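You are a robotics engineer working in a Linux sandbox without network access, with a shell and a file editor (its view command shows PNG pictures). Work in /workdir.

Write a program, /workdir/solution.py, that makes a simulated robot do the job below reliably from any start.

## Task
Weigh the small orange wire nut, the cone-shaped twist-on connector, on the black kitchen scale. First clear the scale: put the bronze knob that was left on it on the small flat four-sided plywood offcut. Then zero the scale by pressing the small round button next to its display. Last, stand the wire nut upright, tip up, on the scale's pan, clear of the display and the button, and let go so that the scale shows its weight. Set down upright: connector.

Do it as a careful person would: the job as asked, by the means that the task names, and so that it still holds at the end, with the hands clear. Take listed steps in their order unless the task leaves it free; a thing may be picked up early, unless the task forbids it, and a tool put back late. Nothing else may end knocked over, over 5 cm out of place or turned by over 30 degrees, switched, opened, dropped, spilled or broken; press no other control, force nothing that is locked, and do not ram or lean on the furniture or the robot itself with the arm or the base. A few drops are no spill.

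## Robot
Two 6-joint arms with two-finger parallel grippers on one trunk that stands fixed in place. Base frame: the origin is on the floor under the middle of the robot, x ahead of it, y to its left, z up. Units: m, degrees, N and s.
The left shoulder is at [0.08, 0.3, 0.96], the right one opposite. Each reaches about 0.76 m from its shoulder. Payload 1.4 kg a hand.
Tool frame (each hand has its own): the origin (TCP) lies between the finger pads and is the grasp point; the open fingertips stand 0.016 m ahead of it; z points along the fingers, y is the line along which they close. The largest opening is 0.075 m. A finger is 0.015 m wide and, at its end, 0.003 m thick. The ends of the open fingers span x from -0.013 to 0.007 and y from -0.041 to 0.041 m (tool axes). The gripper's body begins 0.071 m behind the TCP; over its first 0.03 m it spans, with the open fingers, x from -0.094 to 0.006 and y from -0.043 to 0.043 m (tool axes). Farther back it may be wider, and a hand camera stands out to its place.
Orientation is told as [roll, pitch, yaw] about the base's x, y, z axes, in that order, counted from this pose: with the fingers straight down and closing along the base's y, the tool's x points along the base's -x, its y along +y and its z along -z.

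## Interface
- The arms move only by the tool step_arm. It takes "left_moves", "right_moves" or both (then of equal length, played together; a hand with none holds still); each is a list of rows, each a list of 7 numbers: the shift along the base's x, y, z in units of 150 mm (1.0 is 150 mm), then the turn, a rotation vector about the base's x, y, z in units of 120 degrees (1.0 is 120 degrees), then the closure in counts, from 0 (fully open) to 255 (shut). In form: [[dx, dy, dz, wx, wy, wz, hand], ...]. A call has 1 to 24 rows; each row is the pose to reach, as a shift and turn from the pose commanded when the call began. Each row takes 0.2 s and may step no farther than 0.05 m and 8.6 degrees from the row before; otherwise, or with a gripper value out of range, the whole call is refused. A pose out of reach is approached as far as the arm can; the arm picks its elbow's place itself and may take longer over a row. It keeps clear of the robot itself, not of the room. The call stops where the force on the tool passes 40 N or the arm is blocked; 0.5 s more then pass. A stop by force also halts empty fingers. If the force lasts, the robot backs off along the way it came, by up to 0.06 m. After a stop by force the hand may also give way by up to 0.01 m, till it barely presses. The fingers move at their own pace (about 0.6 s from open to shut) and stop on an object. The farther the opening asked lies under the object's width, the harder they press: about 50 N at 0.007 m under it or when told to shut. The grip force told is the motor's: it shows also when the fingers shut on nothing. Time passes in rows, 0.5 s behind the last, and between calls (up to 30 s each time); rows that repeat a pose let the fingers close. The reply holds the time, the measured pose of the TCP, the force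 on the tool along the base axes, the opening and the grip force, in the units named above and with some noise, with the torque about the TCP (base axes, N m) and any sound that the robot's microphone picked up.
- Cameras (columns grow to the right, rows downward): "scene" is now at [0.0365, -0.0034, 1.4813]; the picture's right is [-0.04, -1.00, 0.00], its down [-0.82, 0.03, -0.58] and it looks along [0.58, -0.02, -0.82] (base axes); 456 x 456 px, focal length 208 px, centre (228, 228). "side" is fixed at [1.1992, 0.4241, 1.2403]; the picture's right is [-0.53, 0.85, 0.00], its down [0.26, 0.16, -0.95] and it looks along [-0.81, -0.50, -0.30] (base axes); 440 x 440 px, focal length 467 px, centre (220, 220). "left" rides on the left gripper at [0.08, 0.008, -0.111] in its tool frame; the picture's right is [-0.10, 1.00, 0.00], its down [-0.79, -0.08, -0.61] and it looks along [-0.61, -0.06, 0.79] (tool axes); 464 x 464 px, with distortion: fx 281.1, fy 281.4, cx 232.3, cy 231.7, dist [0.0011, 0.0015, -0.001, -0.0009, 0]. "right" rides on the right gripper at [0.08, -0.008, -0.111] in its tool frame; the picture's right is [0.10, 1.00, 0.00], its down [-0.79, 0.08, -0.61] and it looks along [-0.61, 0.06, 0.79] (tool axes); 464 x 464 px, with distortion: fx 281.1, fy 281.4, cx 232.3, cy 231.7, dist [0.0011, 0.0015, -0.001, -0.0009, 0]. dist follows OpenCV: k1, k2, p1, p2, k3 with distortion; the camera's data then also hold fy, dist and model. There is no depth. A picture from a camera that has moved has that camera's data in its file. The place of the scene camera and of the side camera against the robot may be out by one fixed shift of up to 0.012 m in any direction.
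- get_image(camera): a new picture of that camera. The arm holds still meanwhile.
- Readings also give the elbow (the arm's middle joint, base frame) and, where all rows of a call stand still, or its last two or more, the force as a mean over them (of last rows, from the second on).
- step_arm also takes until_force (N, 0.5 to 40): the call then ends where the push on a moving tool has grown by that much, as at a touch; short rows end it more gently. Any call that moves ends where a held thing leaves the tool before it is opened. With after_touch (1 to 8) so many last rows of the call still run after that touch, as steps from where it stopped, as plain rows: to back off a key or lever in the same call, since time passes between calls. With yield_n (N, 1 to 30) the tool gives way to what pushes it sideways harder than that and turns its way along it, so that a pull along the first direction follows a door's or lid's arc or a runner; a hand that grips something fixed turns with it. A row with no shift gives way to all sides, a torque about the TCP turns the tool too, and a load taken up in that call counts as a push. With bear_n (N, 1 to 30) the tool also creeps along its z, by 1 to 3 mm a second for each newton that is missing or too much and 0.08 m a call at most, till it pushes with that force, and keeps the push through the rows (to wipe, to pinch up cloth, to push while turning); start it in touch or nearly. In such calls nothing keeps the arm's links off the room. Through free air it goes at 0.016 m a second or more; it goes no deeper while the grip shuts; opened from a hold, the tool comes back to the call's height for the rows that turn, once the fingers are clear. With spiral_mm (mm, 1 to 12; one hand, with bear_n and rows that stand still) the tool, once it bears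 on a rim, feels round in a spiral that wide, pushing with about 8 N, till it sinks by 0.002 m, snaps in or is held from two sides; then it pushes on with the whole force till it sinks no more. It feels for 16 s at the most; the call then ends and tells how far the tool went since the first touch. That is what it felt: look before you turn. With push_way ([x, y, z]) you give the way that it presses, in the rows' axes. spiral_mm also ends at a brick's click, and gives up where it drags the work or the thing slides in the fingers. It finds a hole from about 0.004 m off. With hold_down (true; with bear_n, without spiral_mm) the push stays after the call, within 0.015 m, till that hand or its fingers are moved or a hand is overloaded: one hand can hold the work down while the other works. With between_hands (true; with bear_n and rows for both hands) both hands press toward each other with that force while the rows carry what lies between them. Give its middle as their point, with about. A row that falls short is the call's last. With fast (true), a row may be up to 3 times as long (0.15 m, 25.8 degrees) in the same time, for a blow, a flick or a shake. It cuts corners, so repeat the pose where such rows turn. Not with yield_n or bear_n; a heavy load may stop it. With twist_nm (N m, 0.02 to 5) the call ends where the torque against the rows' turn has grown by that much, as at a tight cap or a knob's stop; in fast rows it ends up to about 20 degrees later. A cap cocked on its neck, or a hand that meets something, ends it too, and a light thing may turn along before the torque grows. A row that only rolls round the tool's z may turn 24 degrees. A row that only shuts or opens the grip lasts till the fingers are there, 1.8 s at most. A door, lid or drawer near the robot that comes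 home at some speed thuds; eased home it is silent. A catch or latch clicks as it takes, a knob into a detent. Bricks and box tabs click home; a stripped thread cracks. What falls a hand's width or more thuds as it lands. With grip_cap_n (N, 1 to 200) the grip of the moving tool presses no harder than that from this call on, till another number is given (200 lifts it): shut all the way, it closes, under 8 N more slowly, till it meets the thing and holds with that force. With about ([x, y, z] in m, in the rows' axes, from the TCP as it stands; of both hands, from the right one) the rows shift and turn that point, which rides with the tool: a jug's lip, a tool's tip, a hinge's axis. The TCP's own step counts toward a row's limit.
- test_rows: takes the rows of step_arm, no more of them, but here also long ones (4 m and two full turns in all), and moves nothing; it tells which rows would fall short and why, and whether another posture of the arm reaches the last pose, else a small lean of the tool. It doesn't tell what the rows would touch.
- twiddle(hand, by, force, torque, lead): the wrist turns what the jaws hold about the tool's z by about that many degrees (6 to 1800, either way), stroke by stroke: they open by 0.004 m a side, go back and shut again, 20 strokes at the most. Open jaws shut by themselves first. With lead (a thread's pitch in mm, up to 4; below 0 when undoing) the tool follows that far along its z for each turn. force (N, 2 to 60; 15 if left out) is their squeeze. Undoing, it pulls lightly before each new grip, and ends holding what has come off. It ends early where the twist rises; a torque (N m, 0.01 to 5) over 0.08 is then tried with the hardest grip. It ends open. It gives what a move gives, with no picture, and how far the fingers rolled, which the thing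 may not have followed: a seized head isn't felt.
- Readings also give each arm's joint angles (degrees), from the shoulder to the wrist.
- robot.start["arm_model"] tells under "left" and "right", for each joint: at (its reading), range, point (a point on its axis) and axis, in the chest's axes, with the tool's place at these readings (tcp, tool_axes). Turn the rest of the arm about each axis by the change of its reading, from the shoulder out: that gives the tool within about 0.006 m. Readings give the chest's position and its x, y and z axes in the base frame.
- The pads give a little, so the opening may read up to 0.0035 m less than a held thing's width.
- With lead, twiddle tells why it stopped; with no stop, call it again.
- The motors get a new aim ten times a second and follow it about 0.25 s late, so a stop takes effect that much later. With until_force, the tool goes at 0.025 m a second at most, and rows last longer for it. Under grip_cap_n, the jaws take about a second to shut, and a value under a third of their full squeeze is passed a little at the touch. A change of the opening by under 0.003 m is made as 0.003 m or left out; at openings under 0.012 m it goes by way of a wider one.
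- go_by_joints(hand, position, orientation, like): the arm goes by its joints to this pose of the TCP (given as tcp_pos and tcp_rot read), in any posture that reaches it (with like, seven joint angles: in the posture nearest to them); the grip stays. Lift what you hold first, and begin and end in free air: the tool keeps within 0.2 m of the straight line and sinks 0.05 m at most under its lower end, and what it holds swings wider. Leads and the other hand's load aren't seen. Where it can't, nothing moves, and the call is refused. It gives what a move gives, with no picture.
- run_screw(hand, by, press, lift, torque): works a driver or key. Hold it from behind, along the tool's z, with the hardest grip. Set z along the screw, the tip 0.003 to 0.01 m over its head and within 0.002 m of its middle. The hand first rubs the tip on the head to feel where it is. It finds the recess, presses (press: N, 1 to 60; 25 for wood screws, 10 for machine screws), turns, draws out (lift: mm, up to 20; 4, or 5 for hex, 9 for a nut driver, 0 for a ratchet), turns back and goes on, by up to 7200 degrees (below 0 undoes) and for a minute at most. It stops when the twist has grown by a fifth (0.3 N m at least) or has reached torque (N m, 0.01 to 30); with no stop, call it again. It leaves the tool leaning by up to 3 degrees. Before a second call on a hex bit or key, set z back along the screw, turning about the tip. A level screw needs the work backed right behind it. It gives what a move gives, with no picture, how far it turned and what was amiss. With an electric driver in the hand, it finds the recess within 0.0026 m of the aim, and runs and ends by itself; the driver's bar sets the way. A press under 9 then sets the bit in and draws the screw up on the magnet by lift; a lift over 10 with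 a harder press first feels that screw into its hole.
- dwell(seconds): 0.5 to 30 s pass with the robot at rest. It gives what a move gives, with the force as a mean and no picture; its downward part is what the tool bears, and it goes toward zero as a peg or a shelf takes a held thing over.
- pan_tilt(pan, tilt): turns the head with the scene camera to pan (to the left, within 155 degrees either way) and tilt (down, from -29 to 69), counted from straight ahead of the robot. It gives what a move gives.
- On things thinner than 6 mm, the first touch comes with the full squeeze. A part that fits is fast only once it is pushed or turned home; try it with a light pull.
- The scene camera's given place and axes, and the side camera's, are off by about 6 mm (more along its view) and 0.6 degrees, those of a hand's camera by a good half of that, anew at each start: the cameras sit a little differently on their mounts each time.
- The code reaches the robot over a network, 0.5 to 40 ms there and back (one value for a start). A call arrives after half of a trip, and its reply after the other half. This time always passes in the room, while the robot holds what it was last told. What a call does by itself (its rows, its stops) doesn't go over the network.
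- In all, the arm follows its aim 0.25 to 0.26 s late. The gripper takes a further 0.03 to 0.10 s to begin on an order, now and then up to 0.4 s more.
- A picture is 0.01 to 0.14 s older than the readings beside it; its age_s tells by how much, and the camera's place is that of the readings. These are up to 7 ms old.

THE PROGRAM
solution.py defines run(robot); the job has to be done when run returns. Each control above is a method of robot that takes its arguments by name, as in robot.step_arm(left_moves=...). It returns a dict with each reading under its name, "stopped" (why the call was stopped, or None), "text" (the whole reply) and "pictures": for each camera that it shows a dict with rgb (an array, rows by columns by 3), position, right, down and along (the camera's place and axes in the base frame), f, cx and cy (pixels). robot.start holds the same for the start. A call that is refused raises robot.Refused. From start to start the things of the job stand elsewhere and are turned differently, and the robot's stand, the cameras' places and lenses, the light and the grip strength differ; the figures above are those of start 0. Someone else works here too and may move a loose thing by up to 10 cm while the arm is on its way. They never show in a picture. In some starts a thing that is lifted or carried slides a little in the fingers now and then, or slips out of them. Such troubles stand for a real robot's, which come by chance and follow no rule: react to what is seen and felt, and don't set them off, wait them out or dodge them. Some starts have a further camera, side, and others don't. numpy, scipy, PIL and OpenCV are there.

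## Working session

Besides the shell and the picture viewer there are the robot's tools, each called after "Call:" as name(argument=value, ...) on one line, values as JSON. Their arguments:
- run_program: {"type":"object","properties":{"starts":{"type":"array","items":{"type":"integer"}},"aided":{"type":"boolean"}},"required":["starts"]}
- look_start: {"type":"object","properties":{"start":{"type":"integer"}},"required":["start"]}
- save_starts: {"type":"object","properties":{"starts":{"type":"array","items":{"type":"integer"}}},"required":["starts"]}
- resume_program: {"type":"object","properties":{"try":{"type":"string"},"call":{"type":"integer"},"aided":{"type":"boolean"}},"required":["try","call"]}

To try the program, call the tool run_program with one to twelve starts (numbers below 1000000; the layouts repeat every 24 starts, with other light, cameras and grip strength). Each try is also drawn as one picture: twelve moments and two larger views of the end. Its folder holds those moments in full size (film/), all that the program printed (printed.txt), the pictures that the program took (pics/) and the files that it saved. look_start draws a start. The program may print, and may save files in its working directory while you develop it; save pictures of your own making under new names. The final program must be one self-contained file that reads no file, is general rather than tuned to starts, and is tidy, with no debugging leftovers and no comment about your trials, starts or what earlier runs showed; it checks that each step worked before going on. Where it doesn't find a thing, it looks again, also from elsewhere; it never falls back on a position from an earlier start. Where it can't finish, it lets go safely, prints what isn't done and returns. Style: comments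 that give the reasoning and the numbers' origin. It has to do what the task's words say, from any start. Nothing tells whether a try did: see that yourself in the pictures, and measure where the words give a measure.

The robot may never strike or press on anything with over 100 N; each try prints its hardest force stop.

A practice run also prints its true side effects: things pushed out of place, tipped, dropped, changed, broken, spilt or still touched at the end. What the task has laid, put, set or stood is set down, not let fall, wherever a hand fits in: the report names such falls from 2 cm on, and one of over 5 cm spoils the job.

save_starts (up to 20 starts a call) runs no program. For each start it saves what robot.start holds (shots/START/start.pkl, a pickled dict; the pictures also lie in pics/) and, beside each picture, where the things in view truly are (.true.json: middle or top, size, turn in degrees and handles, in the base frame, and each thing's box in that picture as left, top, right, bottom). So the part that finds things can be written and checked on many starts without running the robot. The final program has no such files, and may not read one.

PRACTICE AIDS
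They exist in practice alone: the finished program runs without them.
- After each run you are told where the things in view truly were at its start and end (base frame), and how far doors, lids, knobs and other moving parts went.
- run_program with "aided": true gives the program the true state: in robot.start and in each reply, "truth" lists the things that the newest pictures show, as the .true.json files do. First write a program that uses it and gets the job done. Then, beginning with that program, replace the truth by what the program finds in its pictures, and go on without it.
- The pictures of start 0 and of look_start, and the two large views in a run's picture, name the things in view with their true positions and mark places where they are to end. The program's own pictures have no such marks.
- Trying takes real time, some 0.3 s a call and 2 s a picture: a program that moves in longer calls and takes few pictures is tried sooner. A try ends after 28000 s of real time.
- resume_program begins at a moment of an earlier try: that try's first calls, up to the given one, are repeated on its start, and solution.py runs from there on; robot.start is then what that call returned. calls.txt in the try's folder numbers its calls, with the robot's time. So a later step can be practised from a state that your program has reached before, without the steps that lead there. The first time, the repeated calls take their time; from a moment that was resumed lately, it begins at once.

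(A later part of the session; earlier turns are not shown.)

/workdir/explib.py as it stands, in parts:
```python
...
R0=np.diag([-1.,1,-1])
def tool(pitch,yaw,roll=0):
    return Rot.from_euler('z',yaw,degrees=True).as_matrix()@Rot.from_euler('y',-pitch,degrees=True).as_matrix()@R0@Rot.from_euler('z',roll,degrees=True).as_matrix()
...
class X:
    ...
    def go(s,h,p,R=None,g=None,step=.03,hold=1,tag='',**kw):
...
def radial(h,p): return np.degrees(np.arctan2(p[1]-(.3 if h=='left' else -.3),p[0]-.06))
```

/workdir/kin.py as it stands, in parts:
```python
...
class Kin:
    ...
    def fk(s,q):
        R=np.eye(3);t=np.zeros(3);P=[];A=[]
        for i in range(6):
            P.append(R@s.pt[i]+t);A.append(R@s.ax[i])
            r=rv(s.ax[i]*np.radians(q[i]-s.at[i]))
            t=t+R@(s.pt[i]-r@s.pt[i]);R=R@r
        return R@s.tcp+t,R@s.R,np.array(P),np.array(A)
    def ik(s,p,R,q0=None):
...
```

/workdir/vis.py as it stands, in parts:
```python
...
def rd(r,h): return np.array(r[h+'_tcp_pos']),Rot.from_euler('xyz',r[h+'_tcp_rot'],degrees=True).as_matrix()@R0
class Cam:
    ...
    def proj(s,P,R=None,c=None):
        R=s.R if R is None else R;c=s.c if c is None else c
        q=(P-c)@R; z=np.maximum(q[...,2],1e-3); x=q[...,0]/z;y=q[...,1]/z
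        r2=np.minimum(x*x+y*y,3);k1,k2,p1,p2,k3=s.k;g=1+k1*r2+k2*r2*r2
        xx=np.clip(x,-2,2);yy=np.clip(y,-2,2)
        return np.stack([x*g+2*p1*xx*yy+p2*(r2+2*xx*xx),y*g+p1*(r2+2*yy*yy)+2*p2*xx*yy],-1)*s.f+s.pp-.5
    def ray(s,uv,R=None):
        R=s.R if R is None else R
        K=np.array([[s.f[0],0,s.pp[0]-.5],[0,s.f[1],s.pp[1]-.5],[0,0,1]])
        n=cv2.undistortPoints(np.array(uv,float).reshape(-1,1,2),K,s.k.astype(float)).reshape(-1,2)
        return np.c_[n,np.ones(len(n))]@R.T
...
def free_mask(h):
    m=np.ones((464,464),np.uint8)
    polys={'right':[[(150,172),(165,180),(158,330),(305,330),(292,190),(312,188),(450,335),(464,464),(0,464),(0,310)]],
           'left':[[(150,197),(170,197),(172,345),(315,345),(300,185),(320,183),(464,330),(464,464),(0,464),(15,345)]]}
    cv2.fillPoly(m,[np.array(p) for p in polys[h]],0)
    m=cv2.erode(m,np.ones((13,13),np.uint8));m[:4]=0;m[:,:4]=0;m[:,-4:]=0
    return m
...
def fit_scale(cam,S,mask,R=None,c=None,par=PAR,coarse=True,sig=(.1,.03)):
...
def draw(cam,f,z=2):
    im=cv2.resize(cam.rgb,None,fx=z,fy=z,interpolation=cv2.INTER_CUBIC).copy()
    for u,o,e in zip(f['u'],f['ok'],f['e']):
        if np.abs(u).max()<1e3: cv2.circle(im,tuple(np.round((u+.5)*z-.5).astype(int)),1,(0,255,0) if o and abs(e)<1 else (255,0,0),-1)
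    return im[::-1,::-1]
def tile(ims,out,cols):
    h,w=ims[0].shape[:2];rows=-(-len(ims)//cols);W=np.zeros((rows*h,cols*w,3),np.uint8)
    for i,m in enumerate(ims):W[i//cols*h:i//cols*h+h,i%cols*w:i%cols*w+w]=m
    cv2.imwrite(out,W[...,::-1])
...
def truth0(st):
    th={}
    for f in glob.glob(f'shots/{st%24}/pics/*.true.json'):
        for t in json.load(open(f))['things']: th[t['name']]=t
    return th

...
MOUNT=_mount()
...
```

View /workdir/v/z.png

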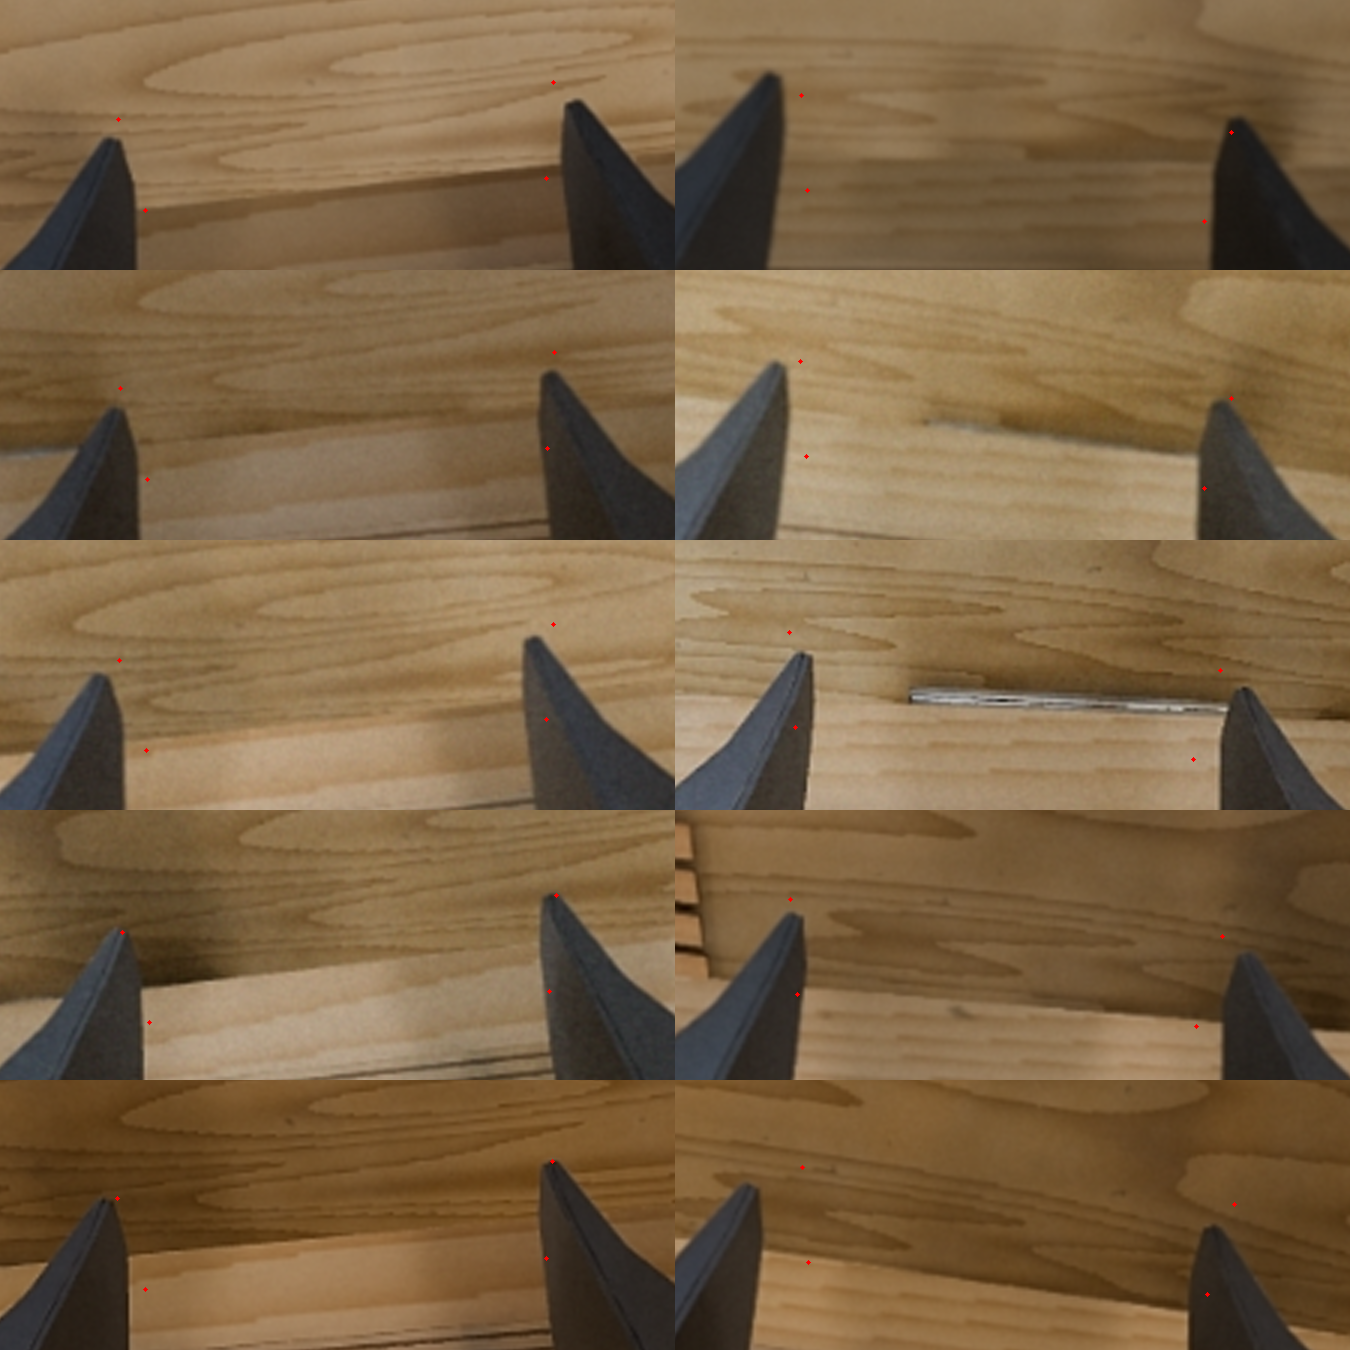

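```bash
cd /workdir; cat explib.py > solution.py; sed -n '/^def rv/,/^def tool/p' kin.py | grep -v '^def tool' >> solution.py; cat >> solution.py <<'E'
def run(robot):
    x=X(robot);x.show=lambda *a,**k:None
    rng=np.random.default_rng(1);L=[]
    for h,sg in(('left',1),('right',-1)):
        k=Kin(robot.start['arm_model'][h])
        x.go(h,[.39,.3*sg,1.0],tool(15,0))
        p=np.array([.62,.15*sg,1.0]);R=tool(48,radial(h,p))
        x.go(h,p,R)
        r=robot.go_by_joints(hand=h,position=list(p),orientation=list(Rot.from_matrix(R@R0).as_euler('xyz',degrees=True)))
        x.cmd[h]=(p,R)
        q0,e=k.ik(p,R)
        L.append((h,'abs',q0,r))
        # slow ramps of all joints, up and down
        seq=list(np.arange(1,13)*.25)+list(3-np.arange(1,25)*.25)+list(-3+np.arange(1,13)*.25)
        for a in seq:
            q=q0+a*np.array([1,1,-1,1.5,1.5,1.5]);pp,RR=k.fk(q)[:2]
            r=x.go(h,pp,RR,hold=0);L.append((h,'ramp',q,r))
        for i in range(30):
            q=q0+rng.uniform(-2,2,6)*[1,1,1,1.5,1.5,1.5];pp,RR=k.fk(q)[:2]
            r=x.go(h,pp,RR,hold=0,step=.005 if i%2 else .04);L.append((h,'rand',q,r))
            if i%5==0:
                r=robot.dwell(seconds=1.5);L.append((h,'dwell',q,r))
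        L.append((h,'pic',q,robot.get_image(camera=h)))
        x.go(h,[.45,.45*sg,1.05],tool(30,sg*20))
    pickle.dump((robot.start,L),open('log.pkl','wb'))
E
```

```text
(no output)
```

Call:
run_program(starts=[1,4])

```text
start 1: the program ran to its end; ended at 184 s after 178 calls; force stops 0; side effects: none; picture: runs/005_start1/film.png
truly, at the start (base frame, m): bronze cabinet knob middle [0.603, -0.051, 0.911], turned -145.0 degrees; plywood offcut middle [0.502, -0.206, 0.889], turned 90.0 degrees; kitchen scale tare button middle [0.564, -0.055, 0.899], slid to -0.0 (shut 0.0, open 0.002); wire connector middle [0.616, 0.125, 0.892], turned 179.0 degrees; kitchen scale pan top [0.668, 0.0, 0.898], turned -90.0 degrees; shelf support clip middle [0.66, 0.26, 0.886], turned 90.0 degrees; kitchen scale middle [0.65, 0.0, 0.889], turned -90.0 degrees; cedar shim middle [0.71, -0.58, 0.883], turned 88.0 degrees; cedar shim middle [0.76, -0.58, 0.883], turned 93.0 degrees
truly, at the end (base frame, m): bronze cabinet knob middle [0.603, -0.051, 0.911], turned -145.0 degrees; plywood offcut middle [0.502, -0.206, 0.889], turned 90.0 degrees; kitchen scale tare button middle [0.564, -0.055, 0.899], slid to -0.0 (shut 0.0, open 0.002); wire connector middle [0.616, 0.125, 0.892], turned 179.0 degrees; kitchen scale pan top [0.668, 0.0, 0.898], turned -90.0 degrees; shelf support clip middle [0.66, 0.26, 0.886], turned 90.0 degrees; cedar shim middle [0.71, -0.58, 0.883], turned 88.0 degrees; cedar shim middle [0.76, -0.58, 0.883], turned 93.0 degrees; flat marking pencil middle [0.77, 0.632, 0.883], turned 98.0 degrees; third hinge screw middle [0.83, 0.356, 0.912], slid to 0.0 (shut 0.0, open 0.014); marking awl middle [0.824, 0.61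, 0.894], turned 94.0 degrees; vise crank handle middle [0.401, -0.88, 0.959], turned to 0.0 degrees (shut 0.0, open 2880.0)
truly, parts that move: kitchen scale tare button slides from 0 (shut) to 2 (open) mm: -0 at the start, -0 to -0 on the way, -0 at the end; second hinge screw slides from 0 (shut) to 14 (open) mm: 0 at the start, 0 to 0 on the way, 0 at the end; first hinge screw slides from 0 (shut) to 14 (open) mm: 0 at the start, 0 to 0 on the way, 0 at the end; third hinge screw slides from 0 (shut) to 14 (open) mm: 0 at the start, 0 to 0 on the way, 0 at the end; vise crank handle turns from 0 (shut) to 2880 (open) degrees: 0 at the start, 0 to 0 on the way, 0 at the end

start 4: the program ran to its end; ended at 187 s after 178 calls; force stops 0; side effects: none; picture: runs/005_start4/film.png
truly, at the start (base frame, m): bronze cabinet knob middle [0.622, -0.005, 0.911], turned -123.0 degrees; plywood offcut middle [0.672, -0.175, 0.889], turned 57.0 degrees; kitchen scale tare button middle [0.564, -0.055, 0.899], slid to -0.0 (shut 0.0, open 0.002); wire connector middle [0.738, 0.182, 0.892], turned 31.0 degrees; kitchen scale pan top [0.668, 0.0, 0.898], turned -90.0 degrees; shelf support clip middle [0.66, 0.26, 0.886], turned 90.0 degrees; kitchen scale middle [0.65, 0.0, 0.889], turned -90.0 degrees; cedar shim middle [0.71, -0.58, 0.883], turned 88.0 degrees; cedar shim middle [0.76, -0.58, 0.883], turned 93.0 degrees
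truly, at the end (base frame, m): bronze cabinet knob middle [0.622, -0.005, 0.911], turned -123.0 degrees; plywood offcut middle [0.672, -0.175, 0.889], turned 57.0 degrees; kitchen scale tare button middle [0.564, -0.055, 0.899], slid to -0.0 (shut 0.0, open 0.002); wire connector middle [0.738, 0.182, 0.892], turned 31.0 degrees; kitchen scale pan top [0.668, 0.0, 0.898], turned -90.0 degrees; cedar shim middle [0.71, -0.58, 0.883], turned 88.0 degrees; shelf support clip middle [0.66, 0.26, 0.886], turned 90.0 degrees; cedar shim middle [0.76, -0.58, 0.883], turned 93.0 degrees; flat marking pencil middle [0.77, 0.632, 0.883], turned 98.0 degrees; third hinge screw middle [0.83, 0.356, 0.912], slid to 0.0 (shut 0.0, open 0.014); marking awl middle [0.824, 0.61, 0.894], turned 94.0 degrees; vise crank handle middle [0.401, -0.88, 0.959], turned to 0.0 degrees (shut 0.0, open 2880.0); vise sliding jaw middle [0.517, -0.88, 0.96], slid to 0.0 (shut 0.0, open 0.048)
truly, parts that move: kitchen scale tare button slides from 0 (shut) to 2 (open) mm: -0 at the start, -0 to -0 on the way, -0 at the end; second hinge screw slides from 0 (shut) to 14 (open) mm: 0 at the start, 0 to 0 on the way, 0 at the end; first hinge screw slides from 0 (shut) to 14 (open) mm: 0 at the start, 0 to 0 on the way, 0 at the end; third hinge screw slides from 0 (shut) to 14 (open) mm: 0 at the start, 0 to 0 on the way, 0 at the end; vise crank handle turns from 0 (shut) to 2880 (open) degrees: 0 at the start, 0 to 0 on the way, 0 at the end; vise sliding jaw slides from 0 (shut) to 48 (open) mm: 0 at the start, 0 to 0 on the way, 0 at the end
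```

```bash
cd /workdir; cat > t4.py <<'E'
from vis import *
from kin import Kin
np.set_printoptions(suppress=True,linewidth=200,precision=2)
def plot(series,out):
    ims=[]
    for c,m in series:
        im=np.full((200,300,3),255,np.uint8);c0=c.mean()
        for y,col in((c,(0,0,255)),(m,(255,0,0))):
            cv2.polylines(im,[np.c_[np.linspace(5,295,len(y)),100-(y-c0)*20].astype(np.int32)],False,col,1)
        ims.append(im)
    tile(ims,out,6)
ser=[]
for st in(1,4):
    s,L=pickle.load(open(f'runs/005_start{st}/log.pkl','rb'))
    for h in('left','right'):
        k=Kin(s['arm_model'][h])
        rows=[(t,q,k.ik(*rd(r,h),q)[0],np.array(r[h+'_joint angles'])[k.idx],r) for hh,t,q,r in L if hh==h and t!='pic']
        C=np.array([x[1] for x in rows if x[0]=='ramp']);M=np.array([x[3] for x in rows if x[0]=='ramp'])
        ser+=[(C[:,j],M[:,j]) for j in range(6)]
        print(st,h,'ik-vs-joints',np.mean([x[2]-x[3] for x in rows],0),np.std([x[2]-x[3] for x in rows],0))
        if st==1 and h=='left':
            for a,b in zip(rows[48:],rows[49:75]):print(b[0],'dcmd',b[1]-a[3],'moved',b[3]-a[3],'err',b[1]-b[3])
        r=[r for hh,t,q,r in L if hh==h and t=='pic'][0];p,R=rd(rows[-1][4],h);cam=Cam(r['pictures'][h]);print(R.T@(cam.c-p)*1000)
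plot(ser,'v/z.png')
E
python3 t4.py
```

```text
1 left ik-vs-joints [ 0.01 -0.03  0.04 -0.03  0.01  0.  ] [0.04 0.05 0.1  0.08 0.05 0.03]
rand dcmd [ 0.24  2.22 -1.8   3.14 -1.03 -0.16] moved [-0.1  1.6 -1.3  2.7 -0.9 -0.2] err [ 0.34  0.62 -0.5   0.44 -0.13  0.04]
dwell dcmd [ 0.34  0.62 -0.5   0.44 -0.13  0.04] moved [ 0.1  0.  -0.1  0.   0.   0.1] err [ 0.24  0.62 -0.4   0.44 -0.13 -0.06]
rand dcmd [ 1.51 -1.54  1.22 -5.08  2.52  0.63] moved [ 1.1 -0.2  0.3 -3.9  1.9  0.3] err [ 0.41 -1.34  0.92 -1.18  0.62  0.33]
rand dcmd [-1.58  0.17 -0.07  1.37 -3.1  -0.48] moved [-1.2  0.1 -0.5  1.6 -2.5 -0.3] err [-0.38  0.07  0.43 -0.23 -0.6  -0.18]
rand dcmd [-0.89 -2.03  2.22 -1.27  1.51  3.29] moved [-0.5 -0.9  1.7 -1.   1.3  2.9] err [-0.39 -1.13  0.52 -0.27  0.21  0.39]
rand dcmd [ 2.64  0.72 -0.32 -0.29 -1.74  0.32] moved [ 2.6  0.1  0.  -0.1 -1.3  0.2] err [ 0.04  0.62 -0.32 -0.19 -0.44  0.12]
rand dcmd [-1.74 -1.82  0.01  2.81  2.28 -0.19] moved [-1.4 -0.9  0.3  2.3  2.1  0. ] err [-0.34 -0.92 -0.29  0.51  0.18 -0.19]
dwell dcmd [-0.34 -0.92 -0.29  0.51  0.18 -0.19] moved [-0.1  0.   0.   0.1  0.   0. ] err [-0.24 -0.92 -0.29  0.41  0.18 -0.19]
rand dcmd [-2.14  0.73 -0.94 -3.87  0.35 -0.58] moved [-2.   0.2 -0.8 -3.2  0.2 -0.2] err [-0.14  0.53 -0.14 -0.67  0.15 -0.38]
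rand dcmd [ 2.07 -0.54  1.38  2.01 -0.64 -0.98] moved [ 1.8 -0.2  1.5  1.3 -0.2 -0.5] err [ 0.27 -0.34 -0.12  0.71 -0.44 -0.48]
rand dcmd [-1.51  1.9  -0.75  2.37 -2.35 -0.18] moved [-1.1  0.6 -0.1  1.5 -2.1  0. ] err [-0.41  1.3  -0.65  0.87 -0.25 -0.18]
rand dcmd [-0.24 -1.66  0.04  1.32  3.86 -2.16] moved [-0.2 -0.6  0.   1.2  3.5 -1.8] err [-0.04 -1.06  0.04  0.12  0.36 -0.36]
rand dcmd [ 0.29 -1.35 -0.8  -0.73  0.11 -1.5 ] moved [ 0.1 -0.6  0.  -0.6 -0.2 -1.3] err [ 0.19 -0.75 -0.8  -0.13  0.31 -0.2 ]
dwell dcmd [ 0.19 -0.75 -0.8  -0.13  0.31 -0.2 ] moved [ 0.   0.   0.   0.   0.1 -0.1] err [ 0.19 -0.75 -0.8  -0.13  0.21 -0.1 ]
rand dcmd [-0.04  1.78 -0.16  1.33 -3.9   1.1 ] moved [ 0.   1.3 -0.5  1.2 -3.4  0.7] err [-0.04  0.48  0.34  0.13 -0.5   0.4 ]
rand dcmd [ 2.68 -0.39 -0.52 -5.5   2.64  3.02] moved [ 2.3 -0.1  0.1 -5.8  2.2  2.5] err [ 0.38 -0.29 -0.62  0.3   0.44  0.52]
rand dcmd [ 0.1   1.56 -0.34  1.62  1.01 -3.73] moved [ 0.   1.4 -0.4  1.7  0.7 -3.4] err [ 0.1   0.16  0.06 -0.08  0.31 -0.33]
rand dcmd [ 0.12 -3.13  0.72 -0.56 -2.05  0.3 ] moved [ 0.1 -2.3  1.9 -1.4 -1.5  0.2] err [ 0.02 -0.83 -1.18  0.84 -0.55  0.1 ]
rand dcmd [-0.54 -0.37 -2.9  -0.11 -1.23  0.73] moved [-0.3  0.  -2.2 -0.2 -0.9  0.5] err [-0.24 -0.37 -0.7   0.09 -0.33  0.23]
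dwell dcmd [-0.24 -0.37 -0.7   0.09 -0.33  0.23] moved [0. 0. 0. 0. 0. 0.] err [-0.24 -0.37 -0.7   0.09 -0.33  0.23]
rand dcmd [-2.58  1.45 -0.76  4.4   2.02  0.29] moved [-2.7  0.4 -0.2  3.7  1.5  0. ] err [ 0.12  1.05 -0.56  0.7   0.52  0.29]
rand dcmd [ 3.17  1.05  1.16 -1.6  -0.14 -1.12] moved [ 3.   0.6  0.2 -0.7  0.1 -0.8] err [ 0.17  0.45  0.96 -0.9  -0.24 -0.32]
rand dcmd [ 0.68 -1.11 -1.25 -2.51 -1.95  3.08] moved [ 0.3 -0.1 -0.4 -2.3 -1.8  2.7] err [ 0.38 -1.01 -0.85 -0.21 -0.15  0.38]
rand dcmd [-0.81 -1.47 -0.38  1.88  2.29 -1.46] moved [-0.5 -0.5 -0.3  1.3  1.9 -1.3] err [-0.31 -0.97 -0.08  0.58  0.39 -0.16]
rand dcmd [-0.76  1.88  1.33  0.24 -0.91 -0.69] moved [-0.5  0.9  0.7  0.3 -0.5 -0.5] err [-0.26  0.98  0.63 -0.06 -0.41 -0.19]
dwell dcmd [-0.26  0.98  0.63 -0.06 -0.41 -0.19] moved [-0.1  0.   0.2  0.1  0.   0. ] err [-0.16  0.98  0.43 -0.16 -0.41 -0.19]
[  80.34    7.89 -110.24]
1 right ik-vs-joints [ 0.01 -0.01 -0.01 -0.    0.    0.01] [0.03 0.06 0.1  0.08 0.05 0.04]
[  81.42   -8.35 -111.55]
4 left ik-vs-joints [-0.    0.   -0.01  0.   -0.01 -0.02] [0.03 0.05 0.09 0.08 0.05 0.03]
[  80.51    8.02 -110.48]
4 right ik-vs-joints [ 0.   -0.01  0.03 -0.02 -0.   -0.01] [0.04 0.05 0.1  0.08 0.05 0.04]
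[  81.2    -8.65 -111.36]
```

View /workdir/v/z.png

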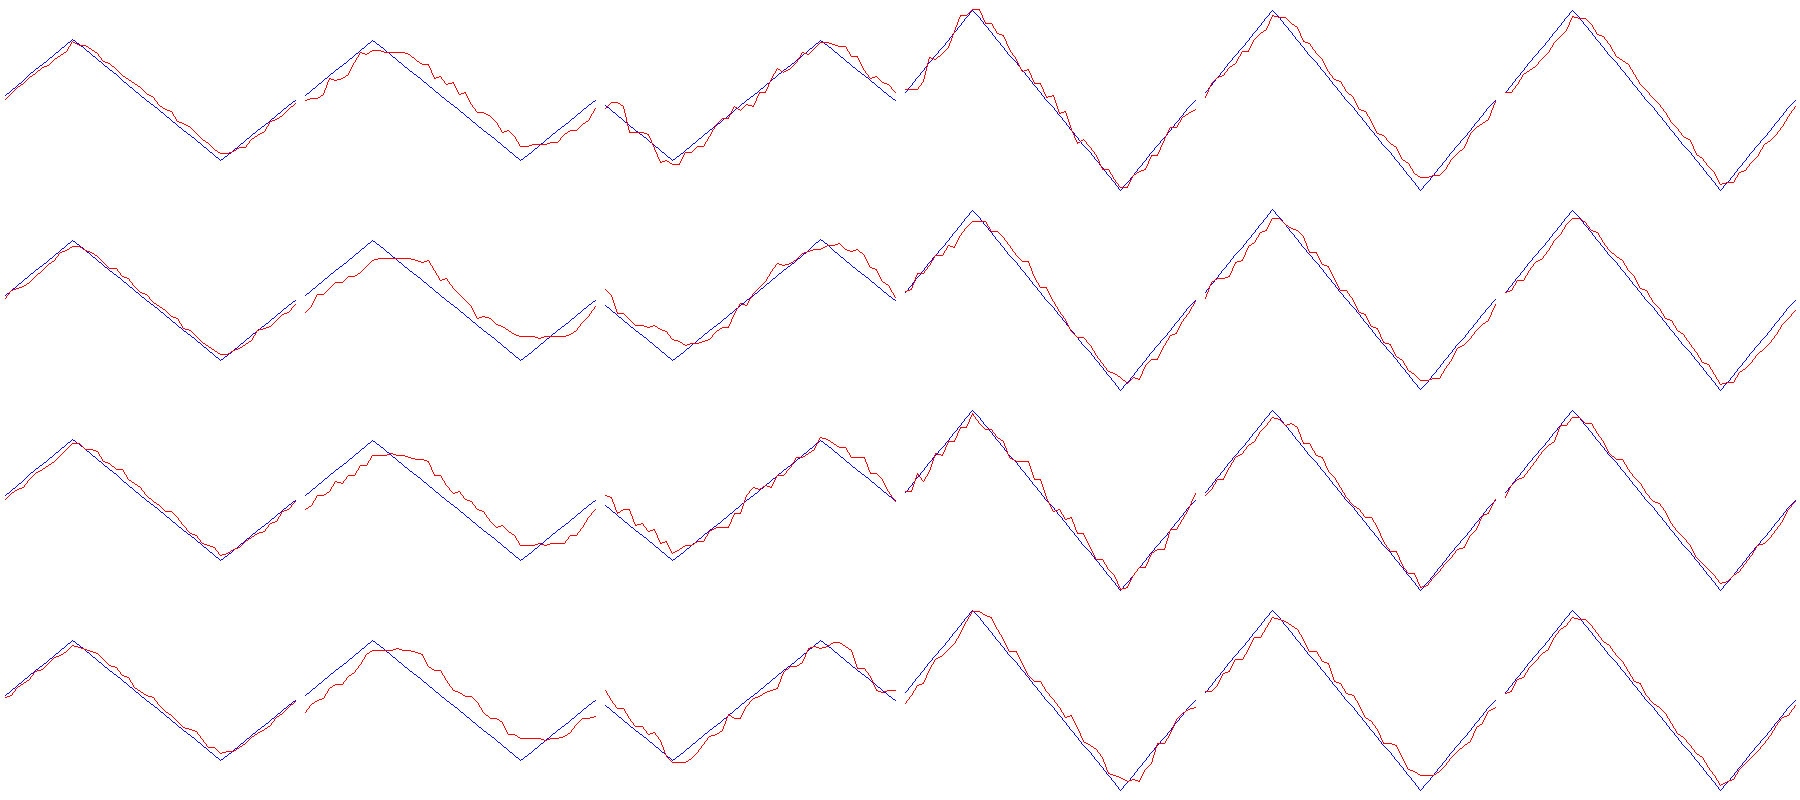

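```bash
cd /workdir; cat > t5.py <<'E'
from vis import *
from kin import Kin
np.set_printoptions(suppress=True,linewidth=200,precision=3)
for st in(1,4):
    s,L=pickle.load(open(f'runs/005_start{st}/log.pkl','rb'))
    for h in('left','right'):
        k=Kin(s['arm_model'][h]);E=[];T=[];D=[];pq=None;tg=[]
        for hh,t,q,r in L:
            if hh!=h or t=='pic':continue
            m=np.array(r[h+'_joint angles'])[k.idx];p,R,P,A=k.fk(m)
            J=np.r_[np.cross(A,p-P).T,A.T];tau=J.T@np.r_[r[h+'_contact_force'],r[h+'_torque']]
            E.append(np.radians(q-m));T.append(tau);D.append(0*m if pq is None else m-pq);pq=m;tg.append(t)
        E=np.array(E);T=np.array(T);D=np.array(D)
        print(st,h,'k',np.array([np.polyfit(E[:,j],T[:,j],1)[0] for j in range(6)]),'corr',np.array([np.corrcoef(E[:,j],T[:,j])[0,1] for j in range(6)]))
        for sg in(1,-1):
            print('   dead',sg,np.array([np.degrees(E[D[:,j]*sg>.15,j].mean()) for j in range(6)]),np.array([np.degrees(E[D[:,j]*sg>.15,j].std()) for j in range(6)]),'tau',np.array([T[D[:,j]*sg>.15,j].mean() for j in range(6)]),np.array([T[D[:,j]*sg>.15,j].std() for j in range(6)]))
par,C=pickle.load(open('cal.pkl','rb'))
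for st in(0,3,7,13,18):
  for h in('right','left'):
    A=[np.r_[np.degrees(Rot.from_matrix(c[4]@c[2].T).as_rotvec()),(c[5]-c[3])*1000] for c in C if c[0]==st and c[1]==h and c[7]>.6*c[8] and c[8]>80]
    print(st,h,len(A),np.median(A,0).round(1),np.std(A,0).round(1))
E
python3 t5.py
```

```text
1 left k [-38.237  -1.194 -55.499   8.62    2.189  -8.151] corr [-0.45  -0.015 -0.265  0.042  0.141 -0.745]
   dead 1 [0.219 0.479 0.131 0.151 0.334 0.4  ] [0.109 0.413 0.467 0.35  0.171 0.153] tau [-0.239  0.231 -1.175  0.572  0.005 -0.064] [0.35  1.124 1.456 1.406 0.108 0.049]
   dead -1 [-0.234 -0.862 -0.079 -0.195 -0.363 -0.376] [0.124 0.216 0.419 0.406 0.19  0.159] tau [ 0.201 -0.13   1.285 -0.787 -0.023  0.067] [0.307 0.837 1.579 1.29  0.094 0.042]
1 right k [-48.82   12.063 -39.467   7.617   1.2    -7.176] corr [-0.523  0.17  -0.198  0.042  0.076 -0.667]
   dead 1 [0.147 0.66  0.035 0.322 0.274 0.348] [0.126 0.312 0.409 0.346 0.197 0.182] tau [-0.232  0.793 -1.005  1.212 -0.007 -0.048] [0.258 0.745 1.419 1.251 0.108 0.043]
   dead -1 [-0.192 -0.804 -0.378 -0.288 -0.294 -0.316] [0.097 0.277 0.498 0.314 0.188 0.117] tau [ 0.183 -0.191  1.636 -0.491  0.027  0.059] [0.319 0.968 1.599 1.416 0.099 0.042]
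4 left k [-56.319 -19.121 -66.473 -31.85    2.777  -8.691] corr [-0.591 -0.262 -0.268 -0.154  0.138 -0.714]
   dead 1 [ 0.192  0.664 -0.018  0.184  0.253  0.197] [0.085 0.297 0.381 0.302 0.142 0.144] tau [-0.21  -0.007 -1.268  0.665  0.005 -0.05 ] [0.306 1.006 1.245 1.29  0.098 0.036]
   dead -1 [-0.213 -0.755 -0.289 -0.114 -0.198 -0.263] [0.109 0.18  0.28  0.312 0.17  0.119] tau [ 0.329  0.054  1.347 -0.703 -0.048  0.047] [0.274 0.951 1.509 1.418 0.102 0.041]
4 right k [-48.262  10.587 -96.339  63.291   0.068  -7.834] corr [-0.517  0.182 -0.443  0.331  0.004 -0.673]
   dead 1 [0.209 0.66  0.155 0.271 0.32  0.257] [0.078 0.309 0.363 0.28  0.14  0.159] tau [-0.23   0.21  -1.266  0.49  -0.001 -0.053] [0.311 0.87  1.419 1.208 0.097 0.042]
   dead -1 [-0.181 -0.822 -0.328 -0.283 -0.319 -0.272] [0.089 0.351 0.351 0.234 0.175 0.108] tau [ 0.204 -0.087  0.596 -1.009  0.004  0.05 ] [0.299 0.846 1.353 1.224 0.11  0.038]
0 right 3 [ 3.3  1.2 -2.4 -1.5  4.6  3.7] [0.2 0.2 0.4 0.6 2.2 1.4]
0 left 11 [ 2.1  2.4 -0.6  2.8  7.5 -4. ] [0.2 0.2 0.2 0.6 1.7 2.7]
3 right 0 nan nan
3 left 7 [ 1.8 -2.3 -1.  -9.1  2.7  5.1] [0.2 0.1 0.3 0.3 0.9 1.1]
7 right 5 [ -4.    3.2   2.8   2.7 -24.1  -0.6] [0.3 0.2 0.2 0.8 1.6 2.2]
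7 left 7 [ 1.8 -1.2 -0.5 -2.1  6.3  3.6] [0.1 0.2 0.3 0.8 1.6 2.5]
13 right 8 [  0.2   3.2   2.4   2.6 -20.7   1.3] [0.4 0.2 0.3 1.2 1.5 2.2]
13 left 9 [ 1.2  1.3  0.1 -2.   2.2  1.9] [0.1 0.1 0.2 0.5 1.  1.7]
18 right 7 [ 0.4 -0.6  0.1 -5.7 -5.7  4.8] [0.2 0.5 0.3 0.8 2.5 2.7]
18 left 11 [ 0.3  3.7  1.1  1.2  6.9 -1.4] [0.1 0.2 0.3 0.6 1.4 2. ]
numpy/_core/fromnumeric.py:3860: RuntimeWarning: Mean of empty slice.
  return _methods._mean(a, axis=axis, dtype=dtype,
numpy/_core/_methods.py:144: RuntimeWarning: invalid value encountered in scalar divide
  ret = ret.dtype.type(ret / rcount)
numpy/_core/_methods.py:222: RuntimeWarning: Degrees of freedom <= 0 for slice
  ret = _var(a, axis=axis, dtype=dtype, out=out, ddof=ddof,
numpy/_core/_methods.py:180: RuntimeWarning: invalid value encountered in divide
  arrmean = um.true_divide(arrmean, div, out=arrmean,
numpy/_core/_methods.py:214: RuntimeWarning: invalid value encountered in scalar divide
  ret = ret.dtype.type(ret / rcount)
```

```bash
cd /workdir; cat > t6.py <<'E'
from vis import *
np.set_printoptions(suppress=True,linewidth=200,precision=2)
def tips(rgb):
    f=cv2.GaussianBlur(rgb.astype(np.float32),(0,0),.8)
    w=f[...,0]-f[...,2]*.6
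    out=[]
    for x0,x1 in((125,190),(280,345)):
        roi=w[160:260,x0:x1];lo,hi=np.percentile(roi,5),np.median(w[160:190,190:280])
        z=4;big=cv2.resize(roi,None,fx=z,fy=z,interpolation=cv2.INTER_CUBIC)
        lab,n=ndi.label(big<(lo+hi)/2);c=np.bincount(lab[-1]);c[0]=0;ys,xs=np.nonzero(lab==c.argmax())
        t=ys<ys.min()+2*z
        out.append([x0+(xs[t].mean()+.5)/z-.5,160+(ys.min())/z-.5])
    return np.array(out)
if __name__=='__main__':
  for h in('left','right'):
    A=[];ims=[];T=[]
    for st in range(40):
        s=pickle.load(open(f'shots/{st}/start.pkl','rb'));cam=Cam(s['pictures'][h]);u=tips(cam.rgb)
        d=cam.ray(u,MOUNT[h][0]);lam=np.linalg.lstsq(np.c_[-d[0],d[1]],[0,.078,0],rcond=None)[0]
        res=d[1]*lam[1]-d[0]*lam[0]-[0,.078,0]
        mid=(d[0]*lam[0]+d[1]*lam[1])/2+[.08,.008 if h=='left' else -.008,-.111]
        A.append(np.r_[mid*1000,res*1000]);T.append(u)
    A=np.array(A);print(h,A.mean(0),A.std(0),A.min(0),A.max(0));T=np.array(T);print(T.mean(0).ravel(),T.std(0).ravel())
E
python3 t6.py
```

```text
left [ 6.02  0.06 15.07 -0.55 -0.04 -0.32] [3.21 2.2  3.85 1.37 0.17 0.82] [ 0.29 -6.94  1.11 -7.42 -0.96 -4.39] [15.39  4.75 22.75  0.29 -0.    0.18]
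[156.31 201.03 306.81 189.59] [5.08 3.76 4.87 4.14]
right [ 6.75  0.08 13.17  0.36 -0.01  0.22] [3.28 2.49 3.99 0.4  0.01 0.24] [-0.87 -5.23 -1.   -0.38 -0.03 -0.21] [14.27  6.66 20.05  1.37 -0.    0.84]
[155.89 189.81 308.45 202.02] [5.68 4.73 5.47 4.39]
```

```bash
cd /workdir; cat > t7.py <<'E'
from vis import *
par,C=pickle.load(open('cal.pkl','rb'))
ims=[]
for st,ii in((3,(1,3,5)),(0,(1,3,5)),(18,(1,3,5))):
    log=pickle.load(open(f'runs/004_start{st}/log.pkl','rb'))
    S=np.array(truth0(st)['kitchen scale']['centre'])+[0,0,.009]
    for i in ii:
        tag,h,r=log[i];cam=Cam(r['pictures'][h]);f=fit_scale(cam,S,free_mask(h),par=par)
        print(st,i,f['good'],f['vis'],np.degrees(Rot.from_matrix(f['R']@cam.R.T).as_rotvec()).round(1),((f['c']-cam.c)*1000).round(1))
        ims.append(cv2.resize(draw(cam,f)[380:],None,fx=.68,fy=.68,interpolation=cv2.INTER_AREA))
tile(ims,'v/z.png',3)
E
python3 t7.py
```

```text
3 1 78 144 [-2.7  5.6  2.8] [ 25.8 -26.7  25.6]
3 3 116 133 [-1.6  2.4  0.1] [  0.1 -13.   -0.4]
3 5 80 131 [-3.3  1.5 -1. ] [ 1.1  5.5 -3.2]
0 1 89 130 [ 3.3  1.  -2.6] [-1.5  1.5  3.9]
0 3 51 67 [ 0.9  1.1 -2.7] [-13.3  10.2  10.6]
0 5 32 97 [ 5.   4.  -3.7] [ 2.7  3.9 -1. ]
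18 1 97 115 [ 0.6 -0.3  0.1] [-5.7 -9.7 11.3]
18 3 47 62 [-0.9  0.8  1.7] [ -3.4 -10.   17.8]
18 5 58 96 [ 0.4 -0.5  0.5] [-4.6 -7.3  6.4]
```

View /workdir/v/z.png

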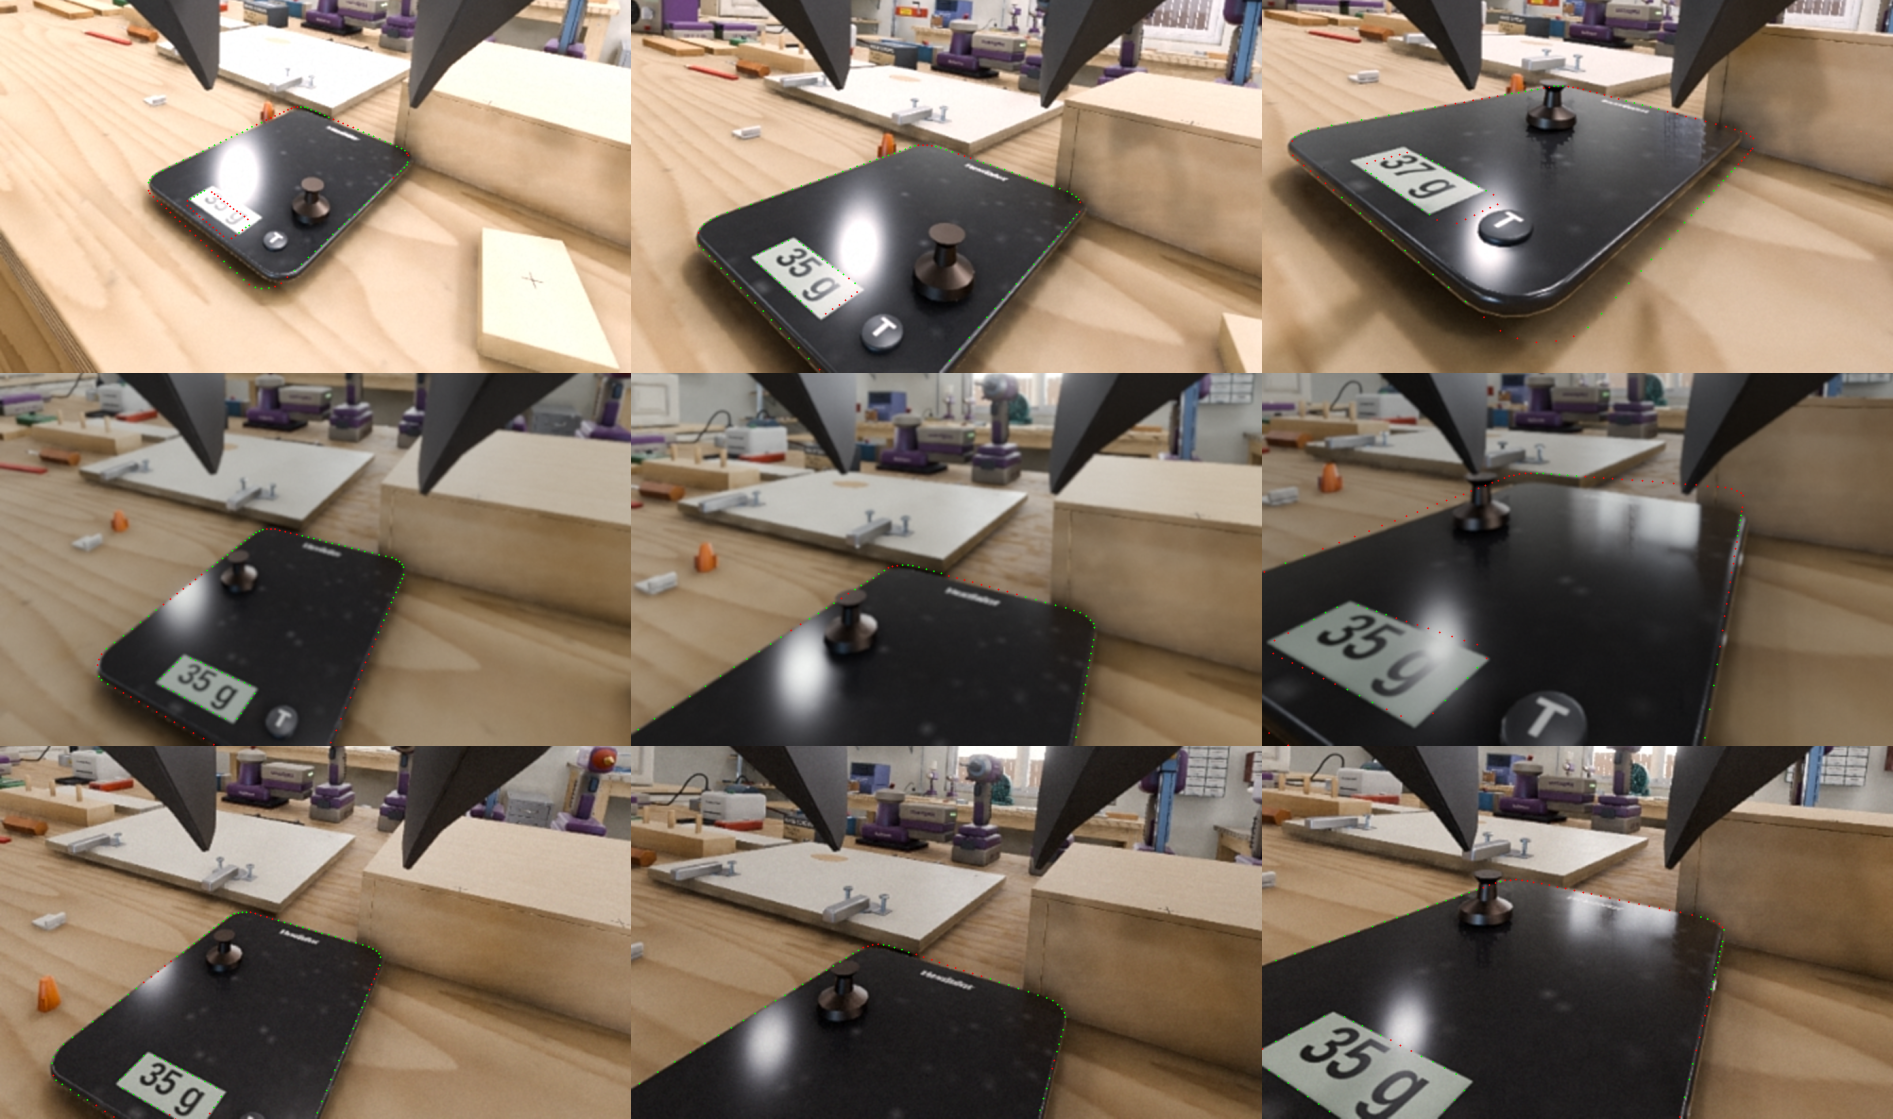

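```bash
cd /workdir; cat > t8.py <<'E'
from vis import *
from t6 import tips
np.set_printoptions(suppress=True,linewidth=200,precision=1)
ims=[]
for st,h in((3,'left'),(1,'right')):
    s=pickle.load(open(f'shots/{st}/start.pkl','rb'));cam=Cam(s['pictures'][h]);u=tips(cam.rgb)
    Rm=MOUNT[h][0];d=cam.ray(u,Rm);lam=np.linalg.lstsq(np.c_[-d[0],d[1]],[0,.078,0],rcond=None)[0]
    c=np.array([.0065,0,.0155])-(d[0]*lam[0]+d[1]*lam[1])/2
    Y,Z=np.meshgrid(np.arange(-.09,.09,.0002),np.arange(.025,-.085,-.0002))
    U=cam.proj(np.stack([0*Y+.0065,Y,Z],-1),Rm,c).astype(np.float32)
    im=cv2.remap((255*(cam.rgb/255.)**.6).astype(np.uint8),U[...,0],U[...,1],cv2.INTER_CUBIC)
    im[25::50,::4]=255;im[::4,::50]=255
    ims.append(im)
tile(ims,'v/z.png',2)
E
python3 t8.py
```

```text
(no output)
```

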